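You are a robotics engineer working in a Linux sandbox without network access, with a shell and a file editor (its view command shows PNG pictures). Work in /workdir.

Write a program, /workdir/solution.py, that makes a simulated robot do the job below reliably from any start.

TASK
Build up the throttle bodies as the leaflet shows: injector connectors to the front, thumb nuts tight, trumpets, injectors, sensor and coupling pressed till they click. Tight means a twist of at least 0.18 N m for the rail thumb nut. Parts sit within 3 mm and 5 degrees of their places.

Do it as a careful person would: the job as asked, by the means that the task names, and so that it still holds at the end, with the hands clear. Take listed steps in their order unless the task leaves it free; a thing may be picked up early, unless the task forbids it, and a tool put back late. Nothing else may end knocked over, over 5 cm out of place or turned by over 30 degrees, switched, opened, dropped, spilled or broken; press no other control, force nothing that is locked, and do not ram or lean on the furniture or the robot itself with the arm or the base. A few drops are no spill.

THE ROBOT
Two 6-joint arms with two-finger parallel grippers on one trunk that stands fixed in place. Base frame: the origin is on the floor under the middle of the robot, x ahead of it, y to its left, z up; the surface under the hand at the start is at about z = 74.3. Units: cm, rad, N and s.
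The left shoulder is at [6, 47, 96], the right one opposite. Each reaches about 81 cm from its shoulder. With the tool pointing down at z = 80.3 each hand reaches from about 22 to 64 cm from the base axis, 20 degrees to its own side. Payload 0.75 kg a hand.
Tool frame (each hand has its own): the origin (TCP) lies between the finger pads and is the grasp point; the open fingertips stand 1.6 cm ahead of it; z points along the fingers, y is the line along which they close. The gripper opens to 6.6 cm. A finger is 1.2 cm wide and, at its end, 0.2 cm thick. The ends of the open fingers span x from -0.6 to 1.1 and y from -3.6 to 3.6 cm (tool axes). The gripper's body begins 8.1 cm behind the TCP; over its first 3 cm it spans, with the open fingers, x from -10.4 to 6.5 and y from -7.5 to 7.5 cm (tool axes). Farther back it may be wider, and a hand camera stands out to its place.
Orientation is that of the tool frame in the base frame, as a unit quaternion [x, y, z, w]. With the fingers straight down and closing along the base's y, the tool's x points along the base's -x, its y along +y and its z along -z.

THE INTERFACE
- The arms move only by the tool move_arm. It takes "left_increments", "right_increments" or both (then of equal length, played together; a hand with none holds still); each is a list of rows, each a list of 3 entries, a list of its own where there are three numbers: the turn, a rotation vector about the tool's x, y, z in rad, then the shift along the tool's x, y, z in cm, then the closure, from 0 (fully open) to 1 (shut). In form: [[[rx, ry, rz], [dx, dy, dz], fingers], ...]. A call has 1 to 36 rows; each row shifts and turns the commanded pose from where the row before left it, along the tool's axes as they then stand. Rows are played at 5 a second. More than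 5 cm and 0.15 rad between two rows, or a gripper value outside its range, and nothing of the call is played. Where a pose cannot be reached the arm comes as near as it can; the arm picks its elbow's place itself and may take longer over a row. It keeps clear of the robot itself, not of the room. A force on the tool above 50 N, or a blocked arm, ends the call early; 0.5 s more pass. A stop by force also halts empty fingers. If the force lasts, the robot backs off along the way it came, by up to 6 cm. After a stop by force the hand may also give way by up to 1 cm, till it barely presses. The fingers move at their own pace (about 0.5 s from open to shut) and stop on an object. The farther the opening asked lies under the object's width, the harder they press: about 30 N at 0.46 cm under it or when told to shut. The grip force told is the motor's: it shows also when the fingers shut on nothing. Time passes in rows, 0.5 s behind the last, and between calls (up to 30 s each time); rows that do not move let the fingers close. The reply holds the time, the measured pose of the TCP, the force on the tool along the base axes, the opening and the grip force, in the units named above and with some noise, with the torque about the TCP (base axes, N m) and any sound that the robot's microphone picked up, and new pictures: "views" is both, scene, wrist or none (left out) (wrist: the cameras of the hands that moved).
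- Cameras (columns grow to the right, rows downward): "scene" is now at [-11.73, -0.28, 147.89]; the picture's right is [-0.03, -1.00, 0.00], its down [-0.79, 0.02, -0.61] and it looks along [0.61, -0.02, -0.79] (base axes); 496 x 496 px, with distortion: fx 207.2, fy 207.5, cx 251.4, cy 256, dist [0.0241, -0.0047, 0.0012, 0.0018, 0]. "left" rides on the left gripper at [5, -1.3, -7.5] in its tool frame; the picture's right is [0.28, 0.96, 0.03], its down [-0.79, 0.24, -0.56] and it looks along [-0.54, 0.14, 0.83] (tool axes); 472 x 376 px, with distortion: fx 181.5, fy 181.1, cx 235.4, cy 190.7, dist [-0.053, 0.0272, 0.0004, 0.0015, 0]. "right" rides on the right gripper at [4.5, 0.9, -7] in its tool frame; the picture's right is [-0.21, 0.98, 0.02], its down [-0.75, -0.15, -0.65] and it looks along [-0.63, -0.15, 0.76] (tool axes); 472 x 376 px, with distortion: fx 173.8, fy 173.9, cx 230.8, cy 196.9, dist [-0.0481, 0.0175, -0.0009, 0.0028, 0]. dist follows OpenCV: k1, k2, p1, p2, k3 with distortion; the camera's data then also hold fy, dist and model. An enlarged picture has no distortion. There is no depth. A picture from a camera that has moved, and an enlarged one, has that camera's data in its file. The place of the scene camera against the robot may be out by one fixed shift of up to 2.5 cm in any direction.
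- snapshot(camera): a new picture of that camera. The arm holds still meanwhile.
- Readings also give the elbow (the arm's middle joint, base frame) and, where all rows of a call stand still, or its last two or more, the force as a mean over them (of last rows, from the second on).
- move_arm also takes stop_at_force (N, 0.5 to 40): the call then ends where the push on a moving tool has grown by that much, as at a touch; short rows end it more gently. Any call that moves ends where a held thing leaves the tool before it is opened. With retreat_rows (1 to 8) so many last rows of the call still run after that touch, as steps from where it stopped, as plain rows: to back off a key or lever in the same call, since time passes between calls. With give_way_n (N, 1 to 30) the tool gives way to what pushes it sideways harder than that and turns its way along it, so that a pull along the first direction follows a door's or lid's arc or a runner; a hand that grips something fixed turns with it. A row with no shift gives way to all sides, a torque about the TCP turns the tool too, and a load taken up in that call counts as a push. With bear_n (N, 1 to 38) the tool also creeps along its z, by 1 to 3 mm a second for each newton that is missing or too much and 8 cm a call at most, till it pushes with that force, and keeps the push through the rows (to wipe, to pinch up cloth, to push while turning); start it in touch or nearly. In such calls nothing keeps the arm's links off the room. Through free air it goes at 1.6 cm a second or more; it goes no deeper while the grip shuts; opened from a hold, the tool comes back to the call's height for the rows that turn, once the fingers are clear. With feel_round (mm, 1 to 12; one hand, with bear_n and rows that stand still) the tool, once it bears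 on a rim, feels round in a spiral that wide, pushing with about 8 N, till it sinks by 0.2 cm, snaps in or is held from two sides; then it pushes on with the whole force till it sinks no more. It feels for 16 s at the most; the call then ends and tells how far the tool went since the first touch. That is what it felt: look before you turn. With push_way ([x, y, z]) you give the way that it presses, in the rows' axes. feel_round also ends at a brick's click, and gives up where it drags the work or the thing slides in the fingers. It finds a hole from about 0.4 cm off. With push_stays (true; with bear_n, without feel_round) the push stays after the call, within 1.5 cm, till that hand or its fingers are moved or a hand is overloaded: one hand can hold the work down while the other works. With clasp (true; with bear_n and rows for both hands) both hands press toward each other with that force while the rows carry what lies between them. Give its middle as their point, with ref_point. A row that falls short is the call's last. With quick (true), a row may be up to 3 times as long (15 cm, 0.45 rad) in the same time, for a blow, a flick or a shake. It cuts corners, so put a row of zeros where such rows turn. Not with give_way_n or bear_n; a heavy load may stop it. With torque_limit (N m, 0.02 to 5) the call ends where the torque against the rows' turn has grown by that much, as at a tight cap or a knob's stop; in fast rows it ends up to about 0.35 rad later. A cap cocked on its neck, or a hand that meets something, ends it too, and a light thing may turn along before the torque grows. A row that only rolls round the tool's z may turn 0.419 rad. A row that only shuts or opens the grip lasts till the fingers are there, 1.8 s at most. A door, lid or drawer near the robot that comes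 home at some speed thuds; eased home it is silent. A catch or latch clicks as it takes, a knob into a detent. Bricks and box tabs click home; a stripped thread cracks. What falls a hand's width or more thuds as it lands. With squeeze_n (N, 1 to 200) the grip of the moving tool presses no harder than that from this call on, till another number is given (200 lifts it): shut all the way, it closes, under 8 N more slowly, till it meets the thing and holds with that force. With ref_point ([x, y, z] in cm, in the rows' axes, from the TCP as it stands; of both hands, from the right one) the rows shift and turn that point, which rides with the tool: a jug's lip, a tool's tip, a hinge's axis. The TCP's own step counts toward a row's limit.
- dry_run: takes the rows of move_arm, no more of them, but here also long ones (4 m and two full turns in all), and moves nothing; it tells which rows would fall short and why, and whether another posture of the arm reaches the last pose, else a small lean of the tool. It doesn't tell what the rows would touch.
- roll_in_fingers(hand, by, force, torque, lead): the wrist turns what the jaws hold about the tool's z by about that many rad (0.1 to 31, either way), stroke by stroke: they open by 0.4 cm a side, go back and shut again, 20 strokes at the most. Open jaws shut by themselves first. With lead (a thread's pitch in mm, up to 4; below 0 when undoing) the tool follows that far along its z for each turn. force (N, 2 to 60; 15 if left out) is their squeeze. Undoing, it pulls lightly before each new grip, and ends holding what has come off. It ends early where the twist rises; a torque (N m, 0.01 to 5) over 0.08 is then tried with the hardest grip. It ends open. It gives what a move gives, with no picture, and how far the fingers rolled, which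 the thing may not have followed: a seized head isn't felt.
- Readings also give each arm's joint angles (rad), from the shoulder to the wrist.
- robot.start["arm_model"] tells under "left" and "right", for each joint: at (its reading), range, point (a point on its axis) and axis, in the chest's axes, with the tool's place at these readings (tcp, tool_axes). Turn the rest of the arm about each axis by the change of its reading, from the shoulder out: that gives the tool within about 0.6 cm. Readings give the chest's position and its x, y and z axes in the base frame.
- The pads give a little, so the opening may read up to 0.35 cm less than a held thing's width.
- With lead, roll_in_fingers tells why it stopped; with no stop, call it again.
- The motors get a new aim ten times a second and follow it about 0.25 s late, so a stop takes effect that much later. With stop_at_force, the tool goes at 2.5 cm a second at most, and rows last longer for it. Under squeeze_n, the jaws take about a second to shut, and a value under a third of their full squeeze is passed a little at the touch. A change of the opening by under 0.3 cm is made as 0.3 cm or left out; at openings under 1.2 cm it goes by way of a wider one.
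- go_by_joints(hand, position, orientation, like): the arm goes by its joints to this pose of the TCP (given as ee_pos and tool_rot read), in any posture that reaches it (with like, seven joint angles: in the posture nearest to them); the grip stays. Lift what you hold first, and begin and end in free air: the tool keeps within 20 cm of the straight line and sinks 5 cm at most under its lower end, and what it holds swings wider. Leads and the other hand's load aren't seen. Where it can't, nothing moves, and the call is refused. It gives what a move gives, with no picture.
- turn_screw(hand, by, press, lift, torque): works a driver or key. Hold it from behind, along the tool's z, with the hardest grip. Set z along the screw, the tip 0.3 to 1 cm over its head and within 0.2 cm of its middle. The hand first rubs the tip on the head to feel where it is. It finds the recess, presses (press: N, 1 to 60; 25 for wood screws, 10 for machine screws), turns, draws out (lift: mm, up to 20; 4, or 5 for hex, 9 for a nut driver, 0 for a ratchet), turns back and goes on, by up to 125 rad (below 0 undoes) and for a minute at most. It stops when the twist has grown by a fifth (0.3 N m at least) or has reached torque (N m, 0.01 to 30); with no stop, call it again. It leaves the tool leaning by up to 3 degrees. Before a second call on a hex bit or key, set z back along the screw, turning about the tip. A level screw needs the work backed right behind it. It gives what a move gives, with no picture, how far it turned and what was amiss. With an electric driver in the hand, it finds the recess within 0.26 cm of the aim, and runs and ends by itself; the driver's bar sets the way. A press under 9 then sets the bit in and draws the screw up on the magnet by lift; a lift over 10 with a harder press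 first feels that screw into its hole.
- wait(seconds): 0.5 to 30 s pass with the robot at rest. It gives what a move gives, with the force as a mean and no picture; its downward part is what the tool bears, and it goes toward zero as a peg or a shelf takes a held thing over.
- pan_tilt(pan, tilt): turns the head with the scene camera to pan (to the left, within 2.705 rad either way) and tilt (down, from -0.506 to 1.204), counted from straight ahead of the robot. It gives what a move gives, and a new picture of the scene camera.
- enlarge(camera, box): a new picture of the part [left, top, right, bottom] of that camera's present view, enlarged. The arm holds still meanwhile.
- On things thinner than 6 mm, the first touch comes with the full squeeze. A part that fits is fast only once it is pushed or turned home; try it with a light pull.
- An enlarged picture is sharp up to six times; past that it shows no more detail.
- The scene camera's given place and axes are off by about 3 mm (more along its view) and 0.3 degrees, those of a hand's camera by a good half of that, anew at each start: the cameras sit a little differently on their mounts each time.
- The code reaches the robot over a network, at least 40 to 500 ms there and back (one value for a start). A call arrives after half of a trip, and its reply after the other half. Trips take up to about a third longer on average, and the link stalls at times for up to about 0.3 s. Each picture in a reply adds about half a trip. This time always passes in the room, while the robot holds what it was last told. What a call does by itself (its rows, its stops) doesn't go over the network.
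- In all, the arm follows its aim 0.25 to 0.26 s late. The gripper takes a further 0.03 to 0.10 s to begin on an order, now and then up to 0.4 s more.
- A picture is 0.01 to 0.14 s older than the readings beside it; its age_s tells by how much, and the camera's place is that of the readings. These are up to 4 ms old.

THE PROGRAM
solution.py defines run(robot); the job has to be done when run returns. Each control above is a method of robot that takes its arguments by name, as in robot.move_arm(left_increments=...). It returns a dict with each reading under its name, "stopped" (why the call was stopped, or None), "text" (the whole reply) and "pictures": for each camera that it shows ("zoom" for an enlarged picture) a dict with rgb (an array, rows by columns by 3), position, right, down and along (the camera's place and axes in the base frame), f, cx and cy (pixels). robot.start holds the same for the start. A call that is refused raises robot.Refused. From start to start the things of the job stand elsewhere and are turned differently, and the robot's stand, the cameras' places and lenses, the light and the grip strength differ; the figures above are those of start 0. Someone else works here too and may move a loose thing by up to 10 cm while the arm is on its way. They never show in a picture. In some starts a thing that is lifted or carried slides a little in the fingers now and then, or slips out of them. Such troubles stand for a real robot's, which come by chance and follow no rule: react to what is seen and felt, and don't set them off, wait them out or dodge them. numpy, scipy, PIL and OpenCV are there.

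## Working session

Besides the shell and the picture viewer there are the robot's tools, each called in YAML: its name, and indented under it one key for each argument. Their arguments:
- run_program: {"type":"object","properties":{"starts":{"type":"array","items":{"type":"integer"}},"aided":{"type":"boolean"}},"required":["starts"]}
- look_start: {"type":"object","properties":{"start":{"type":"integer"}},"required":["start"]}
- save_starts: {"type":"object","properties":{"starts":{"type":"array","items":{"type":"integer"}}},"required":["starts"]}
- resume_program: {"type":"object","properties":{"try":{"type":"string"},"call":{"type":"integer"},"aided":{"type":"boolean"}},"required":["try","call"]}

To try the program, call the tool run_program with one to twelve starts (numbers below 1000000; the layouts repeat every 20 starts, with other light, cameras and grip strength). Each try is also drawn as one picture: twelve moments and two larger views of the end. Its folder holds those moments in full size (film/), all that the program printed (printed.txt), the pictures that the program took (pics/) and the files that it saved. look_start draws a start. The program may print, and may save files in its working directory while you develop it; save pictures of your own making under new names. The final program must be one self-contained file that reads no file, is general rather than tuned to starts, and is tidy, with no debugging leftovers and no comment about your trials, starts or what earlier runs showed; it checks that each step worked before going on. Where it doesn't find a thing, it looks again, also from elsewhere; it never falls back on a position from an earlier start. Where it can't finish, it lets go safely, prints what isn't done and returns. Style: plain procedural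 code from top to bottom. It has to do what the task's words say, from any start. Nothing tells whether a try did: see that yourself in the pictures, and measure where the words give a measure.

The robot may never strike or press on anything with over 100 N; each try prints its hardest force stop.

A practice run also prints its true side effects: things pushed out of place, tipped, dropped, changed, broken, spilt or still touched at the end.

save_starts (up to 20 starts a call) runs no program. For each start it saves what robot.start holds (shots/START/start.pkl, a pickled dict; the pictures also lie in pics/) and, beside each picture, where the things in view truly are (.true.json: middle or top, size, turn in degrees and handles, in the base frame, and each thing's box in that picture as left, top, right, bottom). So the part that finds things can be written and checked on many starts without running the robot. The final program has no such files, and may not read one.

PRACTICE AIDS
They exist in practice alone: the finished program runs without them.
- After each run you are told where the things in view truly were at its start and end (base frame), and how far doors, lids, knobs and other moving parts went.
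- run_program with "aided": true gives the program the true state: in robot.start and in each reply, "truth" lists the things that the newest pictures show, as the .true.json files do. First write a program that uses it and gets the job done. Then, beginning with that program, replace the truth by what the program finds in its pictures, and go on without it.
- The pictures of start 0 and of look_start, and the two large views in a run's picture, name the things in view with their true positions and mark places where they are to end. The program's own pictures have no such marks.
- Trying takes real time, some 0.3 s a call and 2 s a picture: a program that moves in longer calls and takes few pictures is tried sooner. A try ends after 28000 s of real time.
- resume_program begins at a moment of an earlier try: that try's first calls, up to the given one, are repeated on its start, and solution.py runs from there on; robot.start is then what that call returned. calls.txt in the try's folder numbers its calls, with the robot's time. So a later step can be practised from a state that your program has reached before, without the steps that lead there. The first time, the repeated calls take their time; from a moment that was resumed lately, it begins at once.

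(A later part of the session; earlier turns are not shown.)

```bash
cd /workdir && cat src/d_arms.py src/e_calibrate.py
```

```text
# ---------------------------------------------------------------- arms

SHOULDERS = {'left': np.array([6, 47, 96.0]), 'right': np.array([6, -47, 96.0])}
LINKS = ((2, (0, 0, 0)), (1, (6, 0, 30)), (1, (20, 0, 0)), (0, (10, 0, 0)), (1, (10.5, 0, 0)), (0, (9.5, 0, 0)))
UPPER_ARM, FOREARM, HAND_LENGTH, STRETCH = np.hypot(6, 30), 30.0, 20.0, 59.3
LOWEST = np.array([-2.0, -0.9, 0.58, -2.6, 0.3, -2.85])
HIGHEST = np.array([2.0, 1.19, 2.6, 2.6, 2.05, 2.85])
STIFFNESS = np.array([180, 150, 250, 80, 110, 20.0])
OPEN, FINGERTIP = 6.6, np.array([0.3, 0, 1.616])


def forward_kinematics(hand, joints):
    """The tool's pose, and each joint's axis and place."""
    pose, axes, places = shift(*SHOULDERS[hand]), [], []
    for (axis, link), angle in zip(LINKS, joints - (0, 0, np.pi / 2, 0, 0, 0)):
        axes.append(pose[:3, axis])
        places.append(pose[:3, 3])
        pose = pose @ turn(*np.eye(3)[axis] * angle) @ shift(*link)
    return pose @ turn(y=np.pi / 2), np.array(axes), np.array(places)


def inverse_kinematics(hand, pose):
    wrist = apply(pose, (0, 0, -HAND_LENGTH)) - SHOULDERS[hand]
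    span, waist = min(norm(wrist), UPPER_ARM + FOREARM - 0.01), bearing(wrist)
    rise = np.arctan2(wrist[2], norm(wrist[:2]))
    upper = rise + np.arccos((span ** 2 + UPPER_ARM ** 2 - FOREARM ** 2) / (2 * span * UPPER_ARM))
    fore = rise - np.arccos((span ** 2 + FOREARM ** 2 - UPPER_ARM ** 2) / (2 * span * FOREARM))
    lift = np.arctan2(30, 6) - upper
    rest = turn(y=fore) @ turn(z=-waist) @ pose @ turn(y=-np.pi / 2)
    return np.array([waist, lift, np.pi / 2 - fore - lift, np.arctan2(rest[1, 0], -rest[2, 0]),
                     np.arccos(np.clip(rest[0, 0], -1, 1)), np.arctan2(rest[0, 1], rest[0, 2])])


def gravity_load(hand, joints):
    """The torque of the arm's own weight on each joint, in N m."""
    tool, axes, places = forward_kinematics(hand, joints)
    centres = np.vstack([(places[:-1] + places[1:]) / 2, apply(tool, (-1.5, 0, -10))])
    weights = np.triu(np.ones((6, 6))) * (0, 0.09, 0.031, 0.04, 0.012, 0.059)
    levers = weights @ centres - weights.sum(1)[:, None] * places
    return levers[:, 0] * axes[:, 1] - levers[:, 1] * axes[:, 0]


def true_pose(hand, joints, errors):
    """Where the tool truly is at these readings: with the joints' offsets and sag, and the misfit of the arm's foot."""
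    sag = np.r_[0, errors[6:10], 0] * gravity_load(hand, joints)
    return nudge(errors[10:16], SHOULDERS[hand]) @ forward_kinematics(hand, joints + errors[:6] + sag)[0]


def joints_for(hand, pose):
    """The readings at which the tool truly has this pose."""
    errors = job.errors[hand]
    joints = inverse_kinematics(hand, inverse(nudge(errors[10:16], SHOULDERS[hand])) @ pose) - errors[:6]
    return joints - np.r_[0, errors[6:10], 0] * gravity_load(hand, joints)


def shoulder(hand):
    """Where a shoulder truly is."""
    return SHOULDERS[hand] + job.errors[hand][10:13]


def nearest_hand(point, hands=HANDS):
    return min(hands, key=lambda hand: norm(shoulder(hand)[:2] - point[:2]))


def reachable(hand, pose):
    if not 20 < norm(apply(pose, (0, 0, -HAND_LENGTH)) - shoulder(hand)) < STRETCH:
        return False
    joints = joints_for(hand, pose)
    return bool((joints > LOWEST).all() and (joints < HIGHEST).all())


def read_pose(hand):
    return frame(Rotation.from_quat(job.reply[hand + '_tool_rot']).as_matrix(), job.reply[hand + '_ee_pos'])


def read_joints(hand):
    """The joint angles that best suit the readings of the tool's pose and of the elbow's place."""
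    pose = read_pose(hand)
    joints = inverse_kinematics(hand, pose)
    _, axes, places = forward_kinematics(hand, joints)
    elbow = np.cross(axes, places[2] - places).T * (1, 1, 0, 0, 0, 0)
    slopes = np.vstack([jacobian(hand, joints, np.zeros(3)) * np.c_[[1, 1, 1, 5, 5, 5]], elbow])
    return joints + np.linalg.lstsq(slopes, np.r_[np.zeros(6), job.reply[hand + '_elbow'] - places[2]], rcond=None)[0]


def tool_pose(hand):
    return true_pose(hand, read_joints(hand), job.errors[hand])


def held_pose(hand):
    return tool_pose(hand) @ inverse(job.arms[hand].grasp)


def finger_gap(hand):
    return job.reply[hand + '_finger_gap']


def twist(hand):
    return job.reply[hand + '_torque'][2]


def jacobian(hand, joints, point):
    """How a point of the tool frame shifts and turns with each joint."""
    tool, axes, places = forward_kinematics(hand, joints)
    return np.r_[np.cross(axes, apply(tool, point) - places).T, axes.T]


def rows_for(hand, aims, pace):
    """The rows that lead the motors' aim through a list of joint angles, by at most so many cm a row."""
    arm = job.arms[hand]
    rows, pose = [], forward_kinematics(hand, arm.aim)[0]
    for aim in aims:
        share, start = 0.0, arm.aim
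        while share < 1:
            speed = jacobian(hand, arm.aim, np.zeros(3)) @ (aim - start)
            needed = max(norm(speed[:3]) / pace, norm(speed[3:]) / 0.12, abs(aim - start).max() / 0.15, 1e-6)
            share = min(1.0, share + (1 - share) / np.ceil(needed * (1 - share)) + 1e-9)
            arm.aim = start + share * (aim - start)
            last, pose = pose, forward_kinematics(hand, arm.aim)[0]
            step = step_of(inverse(last) @ pose)
            rows.append([step[3:].tolist(), step[:3].tolist(), arm.closure])
    return rows


def play(rows, **options):
    """Plays the rows of one hand or both, and listens for a part that clicks home or pops off."""
    count = max(map(len, rows.values()))
    rows = {hand: [[[0] * 3, [0] * 3, job.arms[hand].closure]] * (count - len(rows[hand])) + rows[hand] for hand in rows}
    for first in range(0, count, 36):
        job.reply = job.robot.move_arm(**{hand + '_increments': rows[hand][first:first + 36] for hand in rows},
                                       **options)
        heard = str(job.reply.get('heard'))
        job.fastened = 'pop' not in heard and (job.fastened or 'snap' in heard or 'click' in heard)
        if job.reply['stopped'] or 'out of reach' in job.reply['text']:
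            for hand in rows:
                job.arms[hand].aim = read_joints(hand)
            raise Trouble(f"a move was stopped: {job.reply['stopped'] or 'out of reach'}")


def command(hand, aims, pace=3.5, **options):
    play({hand: rows_for(hand, aims, pace)}, **options)


def lag_scale(hand, joints):
    """Sag and friction grow with a joint's load."""
    return 1 + abs(gravity_load(hand, joints))


def aims_for(hand, path):
    """Aims that lie ahead of a path of joint readings by what each joint has lately lagged in that direction."""
    arm = job.arms[hand]
    aims, last, arm.run = [], read_joints(hand), np.zeros(6)
    for joints in path:
        change = joints - last
        arm.run = np.where(change * arm.run > 0, arm.run + change, change)
        ways = np.where(abs(arm.run) > 0.002, arm.run > 0, arm.ways)
        if (ways != arm.ways)[1:3].any():
            aims.append(last + arm.lags[ways, range(6)] * lag_scale(hand, last))
        aims.append(joints + arm.lags[ways, range(6)] * lag_scale(hand, joints))
        last, arm.ways = joints, ways
    return aims


def follow(hand, path, pace=3.5, **options):
    """Moves through joint readings in free air, and learns from how far the joints lag at the end."""
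    arm, aims = job.arms[hand], aims_for(hand, path)
    command(hand, aims + aims[-1:], pace, **options)
    surprise = (arm.aim - read_joints(hand)) / lag_scale(hand, path[-1]) - arm.lags[arm.ways, range(6)]
    arm.lags[arm.ways, range(6)] += (abs(arm.run) > 0.015) * 0.3 * np.clip(surprise, -0.002, 0.002)
    arm.friction = abs(job.reply[hand + '_contact_force'][2])


def touching(hand):
    return job.reply[hand + '_contact_force'][2] > job.arms[hand].friction + 5


def relax(*hands):
    """Takes the strain off the arms."""
    rows = {}
    for hand in hands:
        arm, joints = job.arms[hand], read_joints(hand)
        rows[hand] = rows_for(hand, np.linspace(arm.aim, joints + arm.lags.mean(0) * lag_scale(hand, joints), 3), 4)
    play(rows)


def glide(hand, pose, pace=1.0, **options):
    """Moves the tool along a straight line."""
    start = tool_pose(hand)
    step = step_of(pose @ inverse(start), start[:3, 3])
    count = int(max(norm(step[:3]) / pace, norm(step[3:]) / 0.1)) + 1
    path = [joints_for(hand, nudge(step * (k + 1) / count, start[:3, 3]) @ start) for k in range(count)]
    follow(hand, np.clip(path, LOWEST - 0.1, HIGHEST + 0.02), **options)


def fine_step(hand, joints, point, error):
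    """The joint step that moves a point of the tool by an error while the elbow, which sticks, stays as it is."""
    weights = np.array([1, 1, 1, 2, 2, 2])
    slopes = jacobian(hand, joints, point) * weights[:, None] * (1, 1, 0, 1, 1, 1)
    return np.linalg.lstsq(slopes, error * weights, rcond=None)[0]


def backed_off(hand, pose, offset):
    """The pose at this offset from which fine steps lead to the given one."""
    joints = joints_for(hand, pose)
    return true_pose(hand, joints + fine_step(hand, joints, FINGERTIP, np.r_[offset, 0, 0, 0]), job.errors[hand])


def pose_error(hand, pose, point):
    tool = tool_pose(hand)
    return step_of(pose @ inverse(tool), apply(tool, point))


def creep(hand, pose, point=FINGERTIP, **options):
    """One fine step toward a pose. The shoulder's play is taken up where it turns round; a small rise is left out."""
    arm, joints, error = job.arms[hand], read_joints(hand), pose_error(hand, pose, point)
    error[2] *= not 0 < error[2] < 0.25
    step, start = fine_step(hand, joints, point, error), arm.aim.copy()
    way = int(step[1] > 0)
    if abs(step[1]) > 0.001 and way != arm.ways[1]:
        start[1] = joints[1] + (0.9 * arm.lags[way, 1] + 0.1 * arm.lags[1 - way, 1]) * lag_scale(hand, joints)[1]
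        arm.ways[1] = way
    count = int(norm(error[:3]) / 0.7) + 1
    command(hand, [start + step * min(k / count, 1) for k in range(count + 2)], **options)


def settle(hand, pose, point=FINGERTIP, within=0.05, slack=0.12):
    """Creeps until a point of the tool is within so many cm of its place sideways, and no higher than the slack."""
    for _ in range(8):
        error = pose_error(hand, pose, point)
        if touching(hand) or norm(error[:2]) < within and -slack < error[2] < slack + 0.25:
            break
        creep(hand, pose, point)


def set_fingers(hand, gap, **options):
    job.arms[hand].closure = float(np.clip(1 - gap / OPEN, 0, 1))
    command(hand, [job.arms[hand].aim] * 2, **options)


def roll(hand, angle, step=0.4, **options):
    """Rolls the wrist alone."""
    count = int(abs(angle) / step) + 1
    job.arms[hand].aim = job.arms[hand].aim + (0, 0, 0, 0, 0, angle)
    play({hand: [[[0, 0, angle / count * (k < count)], [0, 0, 0], job.arms[hand].closure] for k in range(count + 2)]},
         **options)


def anchor(hand):
    """In free air: gives the motors a known aim, from which the rows then count."""
    arm, joints = job.arms[hand], read_joints(hand)
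    aim = joints + arm.lags.mean(0) * lag_scale(hand, joints)
    pose = forward_kinematics(hand, aim)[0]
    job.reply = job.robot.go_by_joints(hand=hand, position=pose[:3, 3].tolist(), like=job.reply[hand + '_joint angles'],
                                       orientation=Rotation.from_matrix(pose[:3, :3]).as_quat().tolist())
    arm.aim = aim


def pointing(way, lean=0.0, roll=0.0):
    """The tool's axes with the fingers leaning from straight down toward a bearing."""
    return turn(z=way) @ turn(y=np.pi - lean) @ turn(z=roll)


def rest_pose(hand):
    way = np.sign(SHOULDERS[hand][1]) * 20 * DEG
    return shift(*SHOULDERS[hand]) @ turn(z=way) @ shift(x=33, z=6) @ pointing(0)


def set_up(robot):
    """Starts the job's records, with each hand camera's lens and how it shows the bare table."""
    vars(job).clear()
    vars(job).update(robot=robot, reply=robot.start, scale=0.97, table=74.3, shapes={}, lenses={}, greys={}, arms={},
                     things=[], bank=None, middle=None, fastened=False, efforts=0, shaken=False,
                     errors={'scene': np.zeros(3), 'left': np.zeros(22), 'right': np.zeros(22)})
    for hand in HANDS:
        job.lenses[hand] = robot.start['pictures'].get(hand) or robot.snapshot(camera=hand)['pictures'][hand]
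        job.greys[hand] = np.median(job.lenses[hand]['rgb'][:250], (0, 1))
        job.arms[hand] = Record(mount=inverse(read_pose(hand)) @ given_pose(job.lenses[hand]), aim=read_joints(hand),
                                closure=0.0, friction=5.0, ways=np.ones(6, int), load=None, grasp=None,
                                lags=np.array([[-2, -5.2, -3.4, -2, -1, -2], [2, -0.5, 0, 2, 1, 2]]) / 1000)


def clear_view():
    """Swings the arms out of the head camera's way and turns that to the table."""
    for hand in HANDS:
        anchor(hand)
        follow(hand, [joints_for(hand, rest_pose(hand))])
    job.lenses['scene'] = job.robot.pan_tilt(pan=0, tilt=0.88)['pictures']['scene']
    job.greys['scene'] = np.median(job.lenses['scene']['rgb'][200:300, 120:380], (0, 1))


# ---------------------------------------------------------------- calibration

ARM_SPREAD = np.r_[[2.5 * DEG] * 6, 0.002, 0.003, 0.01, 0.01, [2] * 3, [DEG] * 3, 0.12, 0.12, 0.25, [0.2 * DEG] * 3]
LOOSE = np.array([2, 2, 2, 0.1, 0.1, 0.1])


def sighting(picture, subject, shape, pose, information):
    """What a fit tells the calibration: the subject's pose before the camera, at unit size, and how firmly."""
    back = inverse(picture.pose)
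    pivot = apply(pose, shape.centre)
    change = np.array([step_of(back @ nudge(step, pivot) @ picture.pose) / 1e-4 for step in 1e-4 * np.eye(6)]).T
    doubt = change @ np.linalg.inv(information) @ change.T + np.diag([0.04 ** 2] * 3 + [0.002 ** 2] * 3)
    seen = back @ pose
    seen[:3, 3] /= job.scale if subject == 'bank' else 1
    return Record(camera=picture.camera, given=picture.given, subject=subject, seen=seen,
                  weight=np.linalg.inv(np.linalg.cholesky(doubt)))


def misfit(view, values):
    """How far a sighting is from what the values predict: bank place and turn, size, and the cameras' errors."""
    errors = {'scene': values[5:8], 'left': values[8:30], 'right': values[30:]}[view.camera]
    seen = view.seen.copy()
    if view.subject == 'bank':
        seen[:3, 3] *= values[4]
        predicted = inverse(camera_pose(view.camera, view.given, errors)) @ shift(*values[:3]) @ turn(z=values[3])
    else:
        mount = job.arms[view.camera].mount
        predicted = inverse(nudge(errors[16:], mount[:3, 3]) @ mount)
    return view.weight @ step_of(predicted @ inverse(seen))


def adjust(views, rounds):
    """Improves the calibration by robust least squares over all sightings."""
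    values = np.r_[job.bank.pose[:3, 3], bearing(job.bank.pose[:, 0]), job.scale,
                   job.errors['scene'], job.errors['left'], job.errors['right']]
    expected = np.r_[values[:4], 0.97, np.zeros(47)]
    prior = np.diag(np.r_[50, 50, 50, 1, 0.04, [0.3 * DEG] * 3, ARM_SPREAD, ARM_SPREAD] ** -2.0)
    columns = {'scene': range(8), 'left': np.r_[0:5, 8:30], 'right': np.r_[0:5, 30:52]}
    for index in range(rounds):
        information, pull = prior.copy(), prior @ (expected - values)
        for view in views:
            error, slopes = misfit(view, values), np.zeros((52, 6))
            for k in columns[view.camera]:
                slopes[k] = (misfit(view, values + 1e-5 * np.eye(52)[k]) - error) / 1e-5
            trust = 1 if index == 0 and view is views[-1] else 1 / (1 + error @ error / 30)
            information += trust * slopes @ slopes.T
            pull -= trust * slopes @ error
        values = values + np.linalg.solve(information, pull)
    job.bank.pose, job.table, job.scale = shift(*values[:3]) @ turn(z=values[3]), values[2], values[4]
    job.errors = {'scene': values[5:8], 'left': values[8:30], 'right': values[30:]}


def sight_bank(camera, doubt):
    """Finds the bank in a camera whose aim may be out by that angle."""
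    shape = shape_of('bank')
    centre = apply(job.bank.pose, shape.centre)
    picture = zoom(camera, centre, 15 + 35 * doubt)
    eye, guesses = picture.pose[:3, 3], []
    for roll in np.linspace(-doubt, doubt, 2 * int(doubt / 0.03) + 3):
        pose = nudge(np.r_[0, 0, 0, roll * unit(centre - eye)], eye) @ job.bank.pose
        pixels, score = best_shift(edge_layers(picture, shape, pose, 8), 1.5 * doubt * picture.f + 10, 3)
        guesses.append((score, swing(picture, centre, pixels) @ pose))
    guesses.sort(key=lambda guess: -guess[0])
    for _, pose in guesses[:3]:
        pose, found, information = fit([picture], shape, pose, LOOSE, reaches=(14, 10, 8, 6, 4, 3, 2, 2))
        if found > 0.45:
            return sighting(picture, 'bank', shape, pose, information)
    return None


def sight_fingers(hand):
    """Finds the open fingers in their own camera, which tells how that truly sits on the hand."""
    shape = finger_shape(finger_gap(hand))
    picture = zoom(hand, apply(tool_pose(hand), FINGERTIP), 3.8)
    tool = picture.pose @ inverse(job.arms[hand].mount)
    tips = apply(tool, FINGERTIP)
    pixels, _ = best_shift(edge_layers(picture, shape, tool, 3), 0.07 * picture.f, 1)
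    pose, found, information = fit([picture], shape, shift(*apply(swing(picture, tips, pixels), tips) - tips) @ tool,
                                   [0.2, 0.2, 0.4, 0.003, 0.003, 0.003], tool[:3, :3], tool)
    return sighting(picture, 'fingers', shape, pose, information) if found > 0.45 else None


def viewpoint(hand, target, way, radius, height, roll):
    """The tool pose that shows a target to the hand's camera, with the wrist so placed against the shoulder."""
    wrist = SHOULDERS[hand] + (radius * np.cos(way), radius * np.sin(way), height)
    line = unit(target - wrist)
    return shift(*wrist) @ pointing(bearing(line), np.arccos(-line[2]), roll) @ turn(y=0.03) @ shift(z=HAND_LENGTH)


def calibrate():
    """Shows the bank to each hand's camera from many postures and works out where the arms truly are."""
    views = [view for view in [sight_bank('scene', 0.01)] if view]
    postures = ((20, 42, 24, 0), (0, 52, 22, 0), (-14, 50, 22, -60), (-25, 36, 24, -20), (0, 34, 30, 70),
                (14, 53, 21, 80), (40, 52, 16, 20), (55, 36, 18, -50))
    for hand in HANDS:
        side, count, fingers = np.sign(SHOULDERS[hand][1]), 0, []
        for way, radius, height, roll in postures:
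            centre = apply(job.bank.pose, (0, 0, 4))
            way = bearing(centre - SHOULDERS[hand]) + side * way * DEG
            pose = viewpoint(hand, centre, way, radius, height, side * roll * DEG)
            if reachable(hand, pose):
                follow(hand, [joints_for(hand, pose)])
                if len(fingers) < 3:
                    fingers += filter(None, [sight_fingers(hand)])
                view = sight_bank(hand, (8 if count == 0 else 4 if count < 3 else 2) * DEG)
                if view:
                    views.append(view)
                    adjust(views, 2)
                    count += 1
        follow(hand, [joints_for(hand, rest_pose(hand))])
        if count < 4:
            raise Trouble(f"the {hand} hand's camera does not make out the bank")
        views += fingers
        adjust(views, 3)
```

```bash
cd /workdir && cat src/f_survey.py src/g_plan.py
```

```text
# ---------------------------------------------------------------- finding things

# Per kind: how many there are, the colour that gives it away, and how it may lie: (tilt, roll, height, turns to try).
LOOKS = {
    'bank': (1, 'k', [(0, 0, -3, 60), (0, 0, 0, 60), (0, 0, 3, 60)]),
    'rail': (1, 'r', [(0, 0, 0, 45), (90, 0, 0, 60)]),
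    'long trumpet': (1, 'a', [(0, 0, 0, 1), (180, 0, 0, 1), (85, 0, 0, 30)]),
    'short trumpet': (2, 'b', [(0, 0, 0, 1), (180, 0, 0, 1), (83, 0, 0, 30)]),
    'ring': (3, 'o', [(0, 0, 0, 1)]),
    'injector': (3, 'g', [(0, 0, 0.6, 24), (90, 90, 0, 30), (90, -90, 0, 30)]),
    'sensor': (1, 'y', [(0, 0, 0.6, 1), (90, 0, 0, 30)]),
    'coupling': (1, 'y', [(0, 0, 0, 1), (90, 0, 0, 30)]),
    'nut': (2, 'k', [(0, 0, 0, 1), (180, 0, 0, 1), (90, 0, 0, 20)]),
}
PEGS = ('sensor', 'injector')


def things_of(kind):
    return [thing for thing in job.things if thing.kind == kind]


def loose_parts(*kinds):
    return [thing for thing in job.things if thing.seat is None and thing.kind in (kinds or LOOKS)]


def forget(thing):
    job.things = [other for other in job.things if other is not thing]


def centre_of(thing):
    return apply(thing.pose, shape_of(thing.kind).centre)


def footprint(thing):
    return apply(thing.pose, shape_of(thing.kind).cloud[::10])[:, :2]


def screen(picture, *left_out):
    """Tells a picture what may stand in the way: the other things and the hands."""
    picture.screens = [(shape_of(thing.kind), thing.pose) for thing in job.things
                       if not any(thing is other for other in left_out)]
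    if picture.camera in HANDS:
        picture.screens.append((finger_shape(finger_gap(picture.camera) - 0.1), tool_pose(picture.camera)))
    else:
        picture.screens += [(shape(finger_gap(hand)), tool_pose(hand))
                            for hand in HANDS for shape in (finger_shape, hand_shape)]
    return picture


def close_up(camera, thing, margin=0.6):
    return screen(zoom(camera, centre_of(thing), shape_of(thing.kind).radius + margin), thing)


def move_bank(pose):
    for thing in job.things:
        if thing.seat is not None:
            thing.pose = pose @ thing.seat


def level(pose):
    return shift(*pose[:2, 3], job.table) @ turn(z=bearing(pose[:, 0]))


def bank_in(view):
    """The bank's pose and score in a picture of the head camera."""
    return match(screen(view, job.bank), 'bank', [level(job.bank.pose)], 2, [2, 2, 0.05, 0.002, 0.002, 0.1])


def see_bank(hand):
    """Fits the bank afresh, as this hand's camera has it. If that shows little of it, the head's has to agree."""
    pose, score = match(close_up(hand, job.bank), 'bank', [level(job.bank.pose)], 1.2, [1, 1, 0.5, 0.02, 0.02, 0.05])
    if score < SURE - 0.1:
        seen, score = bank_in(close_up('scene', job.bank))
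        if score < SURE - 0.1 or norm((seen - pose)[:2, 3]) > 1.2:
            raise Trouble('the bank is not where it was')
    move_bank(pose)


def resting_poses(kind, floor):
    """The poses in which a thing may lie on a floor of this height."""
    for tilt, roll, height, count in LOOKS[kind][2]:
        pose = turn(x=tilt * DEG) @ turn(z=roll * DEG) @ shift(*-shape_of(kind).centre)
        pose = shift(z=floor + height * job.scale - apply(pose, shape_of(kind).cloud)[:, 2].min()) @ pose
        yield from (turn(z=2 * np.pi * k / count) @ pose for k in range(count))


def patches(picture, kind):
    """The places on the table that show a thing's colour where no known thing accounts for it."""
    shape, colour, eye = shape_of(kind), LOOKS[kind][1], picture.pose[:3, 3]
    mask = (colour_maps(picture)[colour] > 0.5).astype(np.uint8)
    for body, pose in picture.screens:
        points = apply(pose, body.skin[~np.isin(body.colours, list('ksS')) | (colour == 'k')])
        for pixel, far in zip(np.clip(project(picture, points), -99, 999), norm(points - eye, axis=1)):
            cv2.circle(mask, (int(pixel[0]), int(pixel[1])), int((0.3 + body.mesh / 2) * picture.f / far + 1), 0, -1)
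    _, _, stats, middles = cv2.connectedComponentsWithStats(cv2.morphologyEx(mask, cv2.MORPH_CLOSE, np.ones((3, 3))))
    places = at_height(picture, middles[1:], job.table + 1)
    shares = stats[1:, 4] * (norm(places - eye, axis=1) / picture.f / shape.mesh) ** 2 / np.sum(shape.colours == colour)
    keep = (shares > 0.04) & (shares < 0.9) & (abs(places[:, :2] - (46, 0)) < (33, 72)).all(1)
    return places[keep][np.argsort(-shares[keep])][:10]


def identify(camera, kind, place):
    """Tries a kind's resting poses on a close-up of a place; gives the best one and its score."""
    shape = shape_of(kind)
    picture = screen(zoom(camera, place, shape.radius + 2), *things_of('bank') * (kind == 'bank'))
    on_plate = kind != 'bank' and (abs(apply(inverse(job.bank.pose), place)[:2]) < (14, 5)).all()
    guesses = []
    for pose in resting_poses(kind, job.table + 0.8 * on_plate):
        middle = apply(pose, shape.skin[shape.colours == LOOKS[kind][1]].mean(0))
        guesses.append(shift(*at_height(picture, project(picture, place), middle[2]) - middle) @ pose)
    depth = 3 if kind == 'bank' else 0.1
    pose, score = match(picture, kind, guesses, min(6, 0.8 * shape.radius), [3, 3, depth, 0.004, 0.004, 0.3])
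    return pose, score * plainness(picture, shape, pose)


def find_bank(views, *finds):
    """Finds the bank by its black plate, wherever it stands, unless one of the given finds is better."""
    for view in views:
        view.screens = []
    finds += tuple(identify('scene', 'bank', place) for view in views for place in patches(view, 'bank'))
    pose, score = max(finds, key=lambda find: find[1], default=(None, 0))
    if score < SURE - 0.1:
        raise Trouble('the bank is not to be seen')
    return pose


def is_known(part, eye):
    """Whether a find is just a known thing again, or one of its kind further along the line of sight."""
    place = centre_of(part)
    return any(norm(np.cross(centre_of(thing) - eye, unit(place - eye)) if thing.kind == part.kind
                    else centre_of(thing) - place) < 1.5 for thing in job.things)


def find_parts(views, kind):
    """Adds the missing parts of a kind that these views show."""
    finds, tried = [], []
    while len(things_of(kind)) < LOOKS[kind][0]:
        for view in views:
            for place in patches(screen(view), kind):
                if all(norm(place - other) > 1 for other in tried):
                    tried.append(place)
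                    pose, score = identify(view.camera, kind, place)
                    doubt = 0.08 * (place[0] > 72) + 0.04 * (pose[2, 2] < 0.9)
                    finds.append((score - doubt, Record(kind=kind, pose=pose, seat=None)))
        finds = [(score, part) for score, part in finds if score > SURE and not is_known(part, views[0].pose[:3, 3])]
        if not finds:
            return
        job.things.append(max(finds, key=lambda find: find[0])[1])


def find_rack():
    """The rack is under the injectors that stand in it."""
    feet = [part.pose[:3, 3] for part in things_of('injector') if part.pose[2, 2] > 0.9 and part.seat is None]
    if len(feet) > 1 and not things_of('rack'):
        rack = Record(kind='rack', pose=level(shift(*np.mean(feet, 0)) @ turn(z=bearing(feet[1] - feet[0]))), seat=None)
        rack.pose, _ = match(close_up('scene', rack, 3), 'rack', [rack.pose], 4, [3, 3, 0.1, 0.004, 0.004, 0.05])
        job.things.append(rack)


def find_missing(views):
    for kind in list(LOOKS)[1:]:
        find_parts(views, kind)
        find_rack()
    return [kind for kind in LOOKS if len(things_of(kind)) < LOOKS[kind][0]]


def table_views():
    return [zoom('scene', (48, y, job.table), 28) for y in (0, 40, -40)]


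def still_there(views, thing):
    """Checks a loose thing in the view that has it nearest the middle; one that is hidden there is trusted."""
    view = screen(min(views, key=lambda view: abs(project(view, centre_of(thing))[0] - view.rgb.shape[1] / 2)), thing)
    shape = shape_of(thing.kind)
    if in_view(view, shape, thing.pose, shape.skin[::5]).mean() < 0.15 or centre_of(thing)[0] < 23:
        return True
    return match(view, thing.kind, [thing.pose], 0.6, [0.5, 0.5, 0.1, 0.004, 0.004, 0.05])[1] > SURE


def survey(wanted=()):
    """Brings the list of things up to date. Where a wanted kind is short, the hands' cameras search the table too."""
    for hand in HANDS:
        park(hand)
    views = table_views()
    pose, score = bank_in(views[0])
    if score < SURE + 0.08:
        pose = find_bank(views, (pose, score))
        pose = shift(*at_height(views[0], project(views[0], pose[:3, 3]), job.table) - pose[:3, 3]) @ pose
    move_bank(level(pose))
    job.shaken = False
    for part in loose_parts():
        if not any(part is arm.load for arm in job.arms.values()) and not still_there(views, part):
            forget(part)
    missing = find_missing(views)
    for (x, y), hand in product(((46, 8), (26, 18), (60, 30), (40, 56)), HANDS):
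        if set(missing) & set(wanted):
            target = np.array([x, np.sign(SHOULDERS[hand][1]) * y, job.table])
            line = (target - SHOULDERS[hand])[:2]
            if job.arms[hand].load is None:
                job.arms[hand].closure = 0.0
            travel(hand, viewpoint(hand, target, bearing(line), min(norm(line), 50), 22, 0))
            missing = find_missing([zoom(hand, target, 40)])
            park(hand)


# ---------------------------------------------------------------- planning

# Per part: the height at which it is gripped; how far the fingertips reach past that; its width there; the opening
# that clears it; how far above its seat it first meets the bank; and below what height it has entered.
PARTS = {
    'sensor': Record(grip=2.4, bite=0.7, width=2.2, opening=3.4, entry=1.2, entered=0.8),
    'injector': Record(grip=4.9, bite=0.5, width=1.25, opening=2.4, entry=1.2, entered=0.8),
    'rail': Record(grip=1.4, bite=0.8, width=2.0, opening=3.2, entry=3.6, entered=2.6),
    'nut': Record(grip=1.0, bite=0.55, width=2.55, opening=3.8, entry=1.6, entered=1.25),
    'coupling': Record(grip=1.5, bite=0.7, width=1.8, opening=3.0, entry=1.2, entered=1.0),
    'ring': Record(grip=0.4, bite=0.25, width=4.6, opening=0.9, entry=0, entered=0),
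    'short trumpet': Record(grip=3.85, bite=1.0, width=5.5, opening=6.6, entry=1.0, entered=0.7),
    'long trumpet': Record(grip=6.05, bite=1.0, width=5.5, opening=6.6, entry=1.0, entered=0.7),
}
NIPPLE = Record(grip=2.7, bite=0.4, width=0.8, opening=2.4, entry=0)
TUBE = Record(grip=1.6, bite=0.8, width=4.6, opening=6.6, entry=0)
NECK = 1.7
TABLE_SIDE = 62  # how far the table surely reaches to either side of the middle of the laid-out parts


def hand_shape(gap):
    """The hand behind its fingers' ends, roughly."""
    key = 'hand', round(gap, 1)
    if key not in job.shapes:
        blocks = [box((-2.6, 2.8), (side * (gap / 2 + 0.3), side * (gap / 2 + 2.3)), (-8, -3), 'k') for side in (1, -1)]
        blocks += [box((-3, 3), (-7.5, 7.5), (-10, -8.1), 'k'), box((-10.4, -3), (-2.6, 2.6), (-12, -8.1), 'k'),
                   box((3.3, 7), (-3, 3), (-10, -6.8), 'k'), box((-3, 3), (-3, 3), (-23, -10), 'k')]
        job.shapes[key] = make_shape([], blocks, mesh=2.0)
    return job.shapes[key]


def surroundings(*left_out):
    """A search tree of the skins of all things but these."""
    return cKDTree(np.vstack([apply(thing.pose, shape_of(thing.kind).cloud) for thing in job.things
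                              if not any(thing is other for other in left_out)]))


def distance(tree, points, limit=2.5):
    return min(limit, tree.query(points, distance_upper_bound=limit)[0].min())


def deck_room(hand, points):
    """How far points keep from the robot's deck."""
    x, _, z = (points - shoulder(hand)).T
    return np.maximum(x - 13.5, z + 12).min()


def clearance(hand, pose, gap, tree, load=None):
    """How much room the hand has to spare: to the things, the table and the robot's deck."""
    fingers, body = apply(pose, finger_shape(round(gap, 1)).cloud[::5]), apply(pose, hand_shape(gap).cloud)
    if load is not None:
        fingers = np.vstack([fingers, apply(pose, load)])
    return min(distance(tree, fingers), distance(tree, body, 3.3) - 0.8, body[:, 2].min() - job.table - 0.6,
               deck_room(hand, np.vstack([fingers, body])) - 0.8)


def raised(hand, pose, height):
    """The pose so much higher, and drawn in if the arm would not reach that."""
    wrist = apply(pose, (0, 0, -HAND_LENGTH)) + height * UP - shoulder(hand)
    excess = norm(wrist[:2]) - np.sqrt(max((STRETCH + 0.4) ** 2 - wrist[2] ** 2, 0))
    return shift(*-max(excess, 0) * unit(wrist[:2]), height) @ pose


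def travel(hand, pose):
    """Takes the hand and its load to a pose: up, over whatever lies between, and down."""
    arm, start = job.arms[hand], tool_pose(hand)
    tree, gap = surroundings(arm.load), max(finger_gap(hand), OPEN * (1 - arm.closure))
    load = apply(inverse(arm.grasp), shape_of(arm.load.kind).cloud[::8]) if arm.load else None
    for top in pose[2, 3] + np.arange(2, 24, 2):
        rise, fall = ([joints_for(hand, raised(hand, end, height))
                       for height in np.linspace(0, max(top - end[2, 3], 0), int(max(top - end[2, 3], 0) / 2.5 + 1.9))]
                      for end in (start, pose))
        across = np.linspace(rise[-1], fall[-1], int(max(abs(fall[-1] - rise[-1]) * (24, 24, 16, 10, 10, 9))) + 2)
        if all(clearance(hand, true_pose(hand, joints, job.errors[hand]), gap, tree, load) > 2.3 for joints in across):
            break
    follow(hand, np.clip(rise[1:] + list(across) + fall[::-1], LOWEST - 0.1, HIGHEST + 0.02), pace=4.5)
    if arm.load:
        arm.load.pose = held_pose(hand)


def park(hand):
    if norm(step_of(inverse(rest_pose(hand)) @ tool_pose(hand))[:3]) > 4:
        travel(hand, rest_pose(hand))


def grasps(part, data, most_lean):
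    """Ways to hold a part, as tool poses in its frame."""
    up = part.pose[2, :3]
    if data is PARTS['rail']:
        turns = [shift(x=x * job.scale) @ turn(z=way) for x, way in product((-2.2, 2.2), (0, np.pi)) if up[2] > 0.7]
    elif abs(up[2]) < 0.7:
        turns = [turn(z=bearing(up)) @ turn(y=np.pi / 2) @ turn(z=way) for way in (0, np.pi)]
    else:
        turns = [turn(x=np.pi * (up[2] < 0)) @ turn(z=way * DEG) for way in range(0, 360, 15)]
    foot = apply(part.pose, shape_of(part.kind).cloud)[:, 2].min()
    tips = FINGERTIP + np.array(list(product((-0.5, 0.5), (-data.opening / 2, data.opening / 2), [0])))
    for axes, lean in product(turns, range(-16, most_lean + 1, 8)):
        grasp = shift(z=data.grip * job.scale) @ axes @ pointing(0, lean * DEG) @ shift(*(data.bite * UP - FINGERTIP))
        yield shift(*up * max(0, foot + 0.15 - apply(part.pose @ grasp, tips)[:, 2].min())) @ grasp


def posture_cost(hand, pose, gap, tree, known):
    """How awkward a tool pose is; infinite where the arm cannot take it."""
    key = hand, gap, (pose.round(2) + 0.0).tobytes()
    if key not in known:
        known[key] = np.inf
        if pose[2, 2] < -0.45 and reachable(hand, pose) and reachable(hand, shift(z=3) @ pose):
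            room = clearance(hand, pose, gap, tree)
            if room > 0.25:
                span = norm(apply(pose, (0, 0, -HAND_LENGTH)) - shoulder(hand))
                known[key] = (0.6 / min(room, 1.5) ** 2 + max(0, span - 55.5) ** 2 / 5 + 5.5 * (1 + pose[2, 2])
                              + (joints_for(hand, pose)[5] / 5) ** 2 + 0.15 * (pose[2, 0] > 0.05) + 8 * abs(pose[2, 1]))
    return known[key]


def plan(part, goals, hands=HANDS, far=False):
    """The cheapest hand and grasp that take a part to one of these (pose, cost) goals; the cost may be infinite.

    To be righted or fetched from afar, the rail may be taken by its nipple and a ring with leaning fingers.
    A trumpet that stands on its bell is taken by its tube.
    """
    on_bell = 'trumpet' in part.kind and part.pose[2, 2] < -0.7
    data = NIPPLE if part.kind == 'rail' and far else TUBE if on_bell else PARTS[part.kind]
    tree, known, opening = surroundings(part), {}, max(data.opening, data.width)
    best = Record(cost=np.inf)
    options = [(posture_cost(hand, part.pose @ grasp, opening, tree, known), hand, grasp)
               for hand, grasp in product(hands, grasps(part, data, 16 if part.kind == 'ring' and not far else 56))]
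    for (cost, hand, grasp), (goal, extra) in product(sorted(options, key=lambda option: option[0]), goals):
        if cost + extra + 0.3 < best.cost:
            total = cost + extra + posture_cost(hand, goal @ grasp, opening - 0.4, tree, known)
            if total < best.cost:
                best = Record(part=part, data=data, hand=hand, grasp=grasp, goal=goal, cost=total)
    return best


def best_goal(hand, goals):
    """The goal that a hand's load is most easily taken to, or None. It is a little more lenient than a plan."""
    arm, tree = job.arms[hand], surroundings(job.arms[hand].load)
    costs = [extra + min(posture_cost(hand, shift(z=rise) @ goal @ arm.grasp, finger_gap(hand) + wider, tree, {})
                         for rise, wider in ((0.3, 0), (-0.2, 0.9))) for goal, extra in goals]
    return goals[np.argmin(costs)][0] if min(costs, default=np.inf) < np.inf else None


def fitting_hands(part, goals):
    """The hands that could take a part to one of some goals, if it lay ready for them."""
    data, tree = PARTS[part.kind], surroundings(part)
    poses = [goal @ grasp for (goal, _), grasp in product(goals, grasps(part, data, 48))]
    return [hand for hand in HANDS if any(posture_cost(hand, pose, data.opening, tree, {}) < np.inf for pose in poses)]


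def seat_goals(kind, seat):
    """The poses in which a part may be set on its seat. An injector that faces wrongly has to be set again.

    A peg, which cannot be stood on the table to be gripped anew, goes in a little aslant if need be.
    """
    spins = range(0, 360, 180 if kind == 'rail' else 30)
    slants = [(0, 0)] + list(7 * DEG * circle(1, 1)) * (kind in PEGS)
    return [(job.bank.pose @ seat @ turn(*slant) @ turn(z=spin * DEG),
             6 * (kind == 'injector' and spin != 0) + 12 * any(slant)) for slant, spin in product(slants, spins)]


def free_goals(part, shunned=(), hands=HANDS):
    """Free places on the table near a part and some hands: upright if that can be, else lying ready to be righted."""
    rests = [pose for pose in resting_poses(part.kind, job.table) if pose[2, 2] < 0.9 or part.kind not in PEGS]
    rests = [max(rests, key=lambda pose: pose[2, 2]), min(rests, key=lambda pose: abs(pose[2, 2]))]
    tree, place, goals = surroundings(part), centre_of(part)[:2], []
    data = NIPPLE if part.kind == 'rail' else PARTS[part.kind]
    ground, lane = cKDTree(tree.data[::3, :2]), cKDTree(np.vstack([swept_by([job.bank.pose]), *shunned]))
    inverted = part.pose[2, 2] < -0.7
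    for rest in rests[:1] if part.pose[2, 2] > 0.7 or part.kind in PEGS else rests[1:] if inverted else rests:
        lying, some = rest[2, 2] < 0.9, []
        if lying and abs(part.pose[2, 2]) < 0.7:
            rest = rest @ turn(z=bearing(rest[2]) - bearing(part.pose[2]))
        ways = sorted(grasps(Record(kind=part.kind, pose=rest), data, 48), key=lambda way: way[2, 2]) if lying else []
        righting = ways[:2] + ways[-2:] if inverted else ways[:2]
        for x, y, spin in product(range(27, 60, 4), range(-58, 59, 4), range(0, 360, 30)):
            pose, hand = shift(x, y) @ turn(z=spin * DEG) @ rest, nearest_hand((x, y), hands)
            outline, span = apply(pose, shape_of(part.kind).cloud[::60])[:, :2], norm(shoulder(hand)[:2] - (x, y))
            handy = 28 < span < 63 and abs(y - job.middle) < TABLE_SIDE
            if handy and distance(ground, outline, 4) > 3.5 and distance(lane, outline, 6) > 5:
                cost = norm(place - (x, y)) / 30 + ((span - 43) / 20) ** 2
                cost += max(56, span, norm(shoulder(nearest_hand(place))[:2] - (x, y))) - 56
                cost += sum(4 + min(15, posture_cost(hand, pose @ way, data.opening, tree, {})) for way in righting)
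                some.append((pose, cost))
        goals += sorted(some, key=lambda goal: goal[1])[:72]
    return [(pose @ turn(z=roll * DEG), cost) for pose, cost in goals for roll in range(0, 360, 30 if inverted else 360)]


def tow_goals(part):
    """The places a hand's breadth nearer to a shoulder to which a part has a free way over the table."""
    tree, cloud, goals = surroundings(part), apply(part.pose, shape_of(part.kind).cloud[::20]), []
    line = (shoulder(nearest_hand(centre_of(part))) - centre_of(part))[:2]
    for way, length in product(circle(12, 3), (7, 12)):
        step = np.r_[length * way, 0]
        gain = norm(line) - norm(line - step[:2])
        if gain > 3 and all(distance(tree, cloud + k / 5 * step) > 0.4 * k for k in range(1, 6)):
            goals.append((shift(*step) @ part.pose, 3 - gain / 4))
    return goals
```

```bash
cd /workdir && cat src/h_handle.py
```

```text
# ---------------------------------------------------------------- handling

def see_load(hand):
    """Fits the held part afresh, since it may have slid or swung in the fingers. A ring has to show outside both."""
    arm, tool = job.arms[hand], tool_pose(hand)
    part, part.pose = arm.load, held_pose(hand)
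    if part.kind == 'ring':
        points = np.vstack([np.zeros((0, 3))] + rubber(close_up(hand, part, 1.5), centre_of(part)))
        ends = apply(tool, [(1, side * (finger_gap(hand) / 2 + 0.5), 1.3) for side in (1, -1)])
        pose, score = part.pose, all(np.sum(norm((points - end)[:, :2], axis=1) < 0.6) > 10 for end in ends)
    else:
        spread = [0.25, 0.1, 0.25, 0.015, 0.1, 0.05]
        pose, score = match(close_up(hand, part), part.kind, [part.pose], 0.7, spread, tool[:3, :3])
        if score < SURE + 0.08:
            swings = [nudge(np.r_[0, 0, 0, angle * DEG * tool[:3, 1]], apply(tool, (0.3, 0, 1))) @ part.pose
                      for angle in sorted(range(-48, 49, 8), key=abs)]
            swung, better = match(close_up(hand, part, 1.5), part.kind, swings, 1.5, spread, tool[:3, :3])
            if better > score + 0.05:
                pose, score = swung, better
    if score < SURE - 0.07 or finger_gap(hand) < 0.3:
        raise Trouble(f'the {part.kind} is not in the fingers as it should be')
    part.pose, arm.grasp = pose, inverse(pose) @ tool


def see_rail(hand):
    """The hand's camera looks along the held rail, so the head's tells where it is lengthwise against the bank."""
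    arm, tool = job.arms[hand], tool_pose(hand)
    across = close_up('scene', job.bank)
    seen, _ = match(across, 'bank', [level(job.bank.pose)], 1.0, [0.5, 0.5, 0.1, 0.002, 0.002, 0.05])
    across.pose = job.bank.pose @ inverse(seen) @ across.pose
    pose, _, _ = fit([screen(across, arm.load), close_up(hand, arm.load)], shape_of('rail'), arm.load.pose,
                     [1, 0.1, 0.2, 0.015, 0.06, 0.03], tool[:3, :3], reaches=(14, 12, 10, 8, 6, 4, 3, 2, 2))
    arm.load.pose, arm.grasp = pose, inverse(pose) @ tool


def slide_rail(picture, pose):
    """The rail's long edges do not tell where it is lengthwise; gives the pose slid to where it covers most red."""
    line = np.array([(x, 0.5, 2.1) for x in np.arange(-25, 25, 0.25)]) * job.scale
    line = line[in_view(picture, shape_of('rail'), pose, line)]
    red = colour_maps(picture)['r'][tuple(project(picture, apply(pose, line)).round().astype(int).T[::-1])] - 0.3
    gains = {x: red[abs(line[:, 0] - x) < 12.8 * job.scale].sum() - 0.1 * abs(x) for x in np.arange(-12, 12, 0.25)}
    slide = max(gains, key=gains.get)
    return pose @ shift(x=slide * (abs(slide) > 1.5))


def see_loose(hand, part):
    """Fits a loose part afresh from close by, and makes sure that it lies where and how it was thought to."""
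    picture, was, place = close_up(hand, part, 1.2), part.pose[2, 2], centre_of(part)
    spread = [0.8, 0.8, 0.3, 0.01, 0.01, 0.15]
    if part.kind == 'rail' and part.seat is None:
        part.pose = slide_rail(picture, match(picture, 'rail', [part.pose], 1.5, spread)[0])
    guesses = [shift(z=rise) @ part.pose for rise in (0, 0.6, -0.6)]
    guesses += [shift(*centre_of(part)[:2]) @ turn(z=bearing(part.pose[:, 0])) @ pose
                for pose in resting_poses(part.kind, job.table) if abs(pose[2, 2] - was) > 0.5]
    part.pose, score = match(picture, part.kind, guesses, 1.5, spread)
    if score < SURE:
        forget(part)
    if score < SURE or abs(part.pose[2, 2] - was) > 0.5 or norm(centre_of(part) - place) > 2.5:
        raise Trouble(f'the {part.kind} does not lie as it did')


def grip(way):
    """Takes hold of a part in a planned way, after a look at it from above."""
    part, data, hand, grasp, arm = way.part, way.data, way.hand, way.grasp, job.arms[way.hand]
    park(HANDS[hand == 'left'])
    arm.closure = 1 - max(data.opening, 4.5) / OPEN
    back = unit(UP - (part.pose @ grasp)[:3, 2])
    travel(hand, backed_off(hand, part.pose @ grasp, 5 * back))
    see_loose(hand, part)
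    arm.closure = 1 - data.opening / OPEN
    settle(hand, shift(*3 * back) @ part.pose @ grasp, within=0.3, slack=0.6)
    settle(hand, shift(*(data.bite + 0.7) * back) @ part.pose @ grasp, within=0.2, slack=0.3)
    if part.kind == 'ring':
        lower(hand, part.pose, grasp, -1.5)
    else:
        settle(hand, part.pose @ grasp, within=0.15)
    if part.kind == 'ring' or touching(hand):
        relax(hand)
    set_fingers(hand, data.width * job.scale if part.kind == 'ring' else 0)
    if abs(finger_gap(hand) + 0.15 - data.width * job.scale) > 0.55 or finger_gap(hand) < 0.3:
        raise Trouble(f'the fingers missed the {part.kind}')
    arm.load, part.seat = part, None
    arm.grasp = grasp if part.kind == 'ring' else inverse(part.pose) @ tool_pose(hand)


def pick(way):
    """Grips a part, lifts it and checks that it came along."""
    grip(way)
    creep(way.hand, shift(z=4 if way.part.kind == 'ring' else max(2.5, way.data.entry + 1)) @ tool_pose(way.hand))
    see_load(way.hand)


def lower(hand, goal, grasp, least=-0.6):
    """Lowers a frame that rides with the tool toward a pose until it bears on something; gives its height there.

    After the first stretch it is no longer steered, but left to what guides it.
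    """
    heights = [np.inf, np.inf]
    while True:
        heights.append((tool_pose(hand) @ inverse(grasp) - goal)[2, 3])
        if heights[-3] - heights[-1] < 0.12 or heights[-1] < least or touching(hand):
            return heights[-1]
        pose = tool_pose(hand) if heights[2] - heights[-1] > 1.5 else shift(z=heights[-1]) @ goal @ grasp
        creep(hand, shift(z=-0.35) @ pose, inverse(grasp)[:3, 3])


def line_up(hand, seat, planned):
    """Holds the load over its seat, allowing for how it is seen to have left the planned grasp."""
    arm, part = job.arms[hand], job.arms[hand].load
    rise = (PARTS[part.kind].entry * job.scale + 2) * UP
    for look in range(4):
        swing = norm(step_of(inverse(planned) @ arm.grasp)[3:])
        if swing > 8 * DEG and best_goal(hand, [(job.bank.pose @ seat, 0)]) is None:
            raise Trouble(f'the {part.kind} has swung in the fingers')
        above = backed_off(hand, job.bank.pose @ seat @ arm.grasp, rise)
        (glide if norm((above - tool_pose(hand))[:2, 3]) < 4 else travel)(hand, above)
        part.pose = held_pose(hand)
        see_bank(hand)
        see_load(hand)
        if part.kind == 'rail':
            see_rail(hand)
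        change = step_of(backed_off(hand, job.bank.pose @ seat @ arm.grasp, rise) @ inverse(above), above[:3, 3])
        if norm(change[3:5]) + (part.kind == 'rail') * norm(change[:2]) / HAND_LENGTH < (1.5 + look / 2) * DEG:
            break


def dab(hand, goal, number):
    """Sets the load down on its goal, or with each number farther beside it; tells whether it has entered.

    An injector stops short of home, as it cannot be turned any more once it has clicked. The rail has entered as soon
    as one end has, since it would jam on that stud if it were drawn back.
    """
    arm, part = job.arms[hand], job.arms[hand].load
    data, stride = PARTS[part.kind], 0.1 if part.kind == 'rail' else 0.06
    spot = shift(*stride * np.sqrt(number) * turn(z=2.4 * number)[:2, 0]) @ goal
    settle(hand, shift(z=data.entry * job.scale + 0.6) @ spot @ arm.grasp, inverse(arm.grasp)[:3, 3], 0.1, 0.2)
    height = lower(hand, spot, arm.grasp, 0.6 if part.kind == 'injector' else -0.6)
    relax(hand)
    if job.fastened:
        return True
    see_load(hand)
    if part.kind != 'rail':
        return height < data.entered * job.scale and norm((part.pose - goal)[:2, 3]) < 0.65
    see_rail(hand)
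    offset = inverse(goal) @ part.pose
    return min(height, offset[2, 3] - abs(offset[2, 0]) * STUD_X[0] + 0.2) < data.entered * job.scale


def press(hand, depth):
    """Pushes straight down, harder and harder, until something clicks or the hand has sunk by the depth."""
    arm, floor = job.arms[hand], tool_pose(hand)[2, 3] - depth
    rest, give = arm.aim, jacobian(hand, read_joints(hand), FINGERTIP)[2] / 100 / STIFFNESS
    for force in range(3, 60, 3):
        if job.fastened or norm(job.reply[hand + '_contact_force']) > 37 or tool_pose(hand)[2, 3] < floor:
            break
        command(hand, [rest - force * give] * 3)
    job.efforts += not job.fastened
    command(hand, [rest] * 2)


def draw_off(hand, gap):
    """Takes the strain off the arm, opens the fingers and draws them away."""
    relax(hand)
    job.arms[hand].load = None
    set_fingers(hand, gap)
    creep(hand, shift(*3.5 * unit(UP - tool_pose(hand)[:3, 2])) @ tool_pose(hand))


def shed_rail(hand, rail):
    """Looks whether the rail that was just let go clings to a finger, and if so levers it off against the table."""
    tool, picture = tool_pose(hand), close_up(hand, rail)
    lying, clinging = (match(picture, 'rail', [pose], 1.2, [0.4, 0.4, 0.3, 0.05, 0.05, 0.05])[1]
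                       for pose in (rail.pose, held_pose(hand)))
    if clinging > max(lying, SURE - 0.1):
        for pitch in (0.3, -0.3):
            glide(hand, shift(z=-2) @ tool @ turn(y=pitch))
        glide(hand, tool)


def put_down(hand, shunned=(), hands=HANDS):
    """Sets the load down on the table; as it hangs in the fingers, if the arm cannot bring it into any goal's pose."""
    part, grasp = job.arms[hand].load, job.arms[hand].grasp
    goals = free_goals(part, shunned, hands)
    as_held = shift(z=job.table - apply(part.pose, shape_of(part.kind).cloud)[:, 2].min()) @ part.pose
    goal = best_goal(hand, goals + [(shift(*(pose - as_held)[:2, 3]) @ as_held, cost + 50) for pose, cost in goals])
    if goal is None:
        raise Trouble(f'there is no free place for the {part.kind}')
    travel(hand, backed_off(hand, goal @ grasp, 2.5 * UP))
    settle(hand, shift(z=0.9) @ goal @ grasp, within=0.3, slack=0.3)
    if part.kind != 'ring':
        lower(hand, goal, grasp)
    part.pose = goal
    draw_off(hand, PARTS[part.kind].opening)
    if part.kind == 'rail':
        shed_rail(hand, part)


def tow(way):
    """Draws a far ring nearer just over the table, since leaning fingers keep no safe hold of it."""
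    step = (way.goal - way.part.pose)[:3, 3]
    grip(way)
    start = tool_pose(way.hand)
    follow(way.hand, [joints_for(way.hand, shift(*k / 8 * step + min(k, 2) * 0.4 * UP) @ start) for k in range(1, 9)])
    way.part.pose = way.goal
    draw_off(way.hand, way.data.opening)


def insert(hand, seat):
    """Sets the load into or onto a seat on the bank and lets go; a round push fit is pressed home at once."""
    part, planned = job.arms[hand].load, job.arms[hand].grasp
    for number in range(12):
        line_up(hand, seat, planned)
        goal, job.efforts = job.bank.pose @ seat, 0
        entered = dab(hand, goal, number)
        if entered and not job.fastened and part.kind not in ('injector', 'rail', 'nut'):
            press(hand, max((held_pose(hand) - goal)[2, 3], 0) + 0.6)
            entered = job.fastened or (held_pose(hand) - goal)[2, 3] < 0.7
        if entered:
            part.pose = held_pose(hand)
            part.seat = seat if job.fastened else inverse(job.bank.pose) @ part.pose
            return draw_off(hand, PARTS[part.kind].opening)
    raise Trouble(f'the {part.kind} does not go onto its seat')
```

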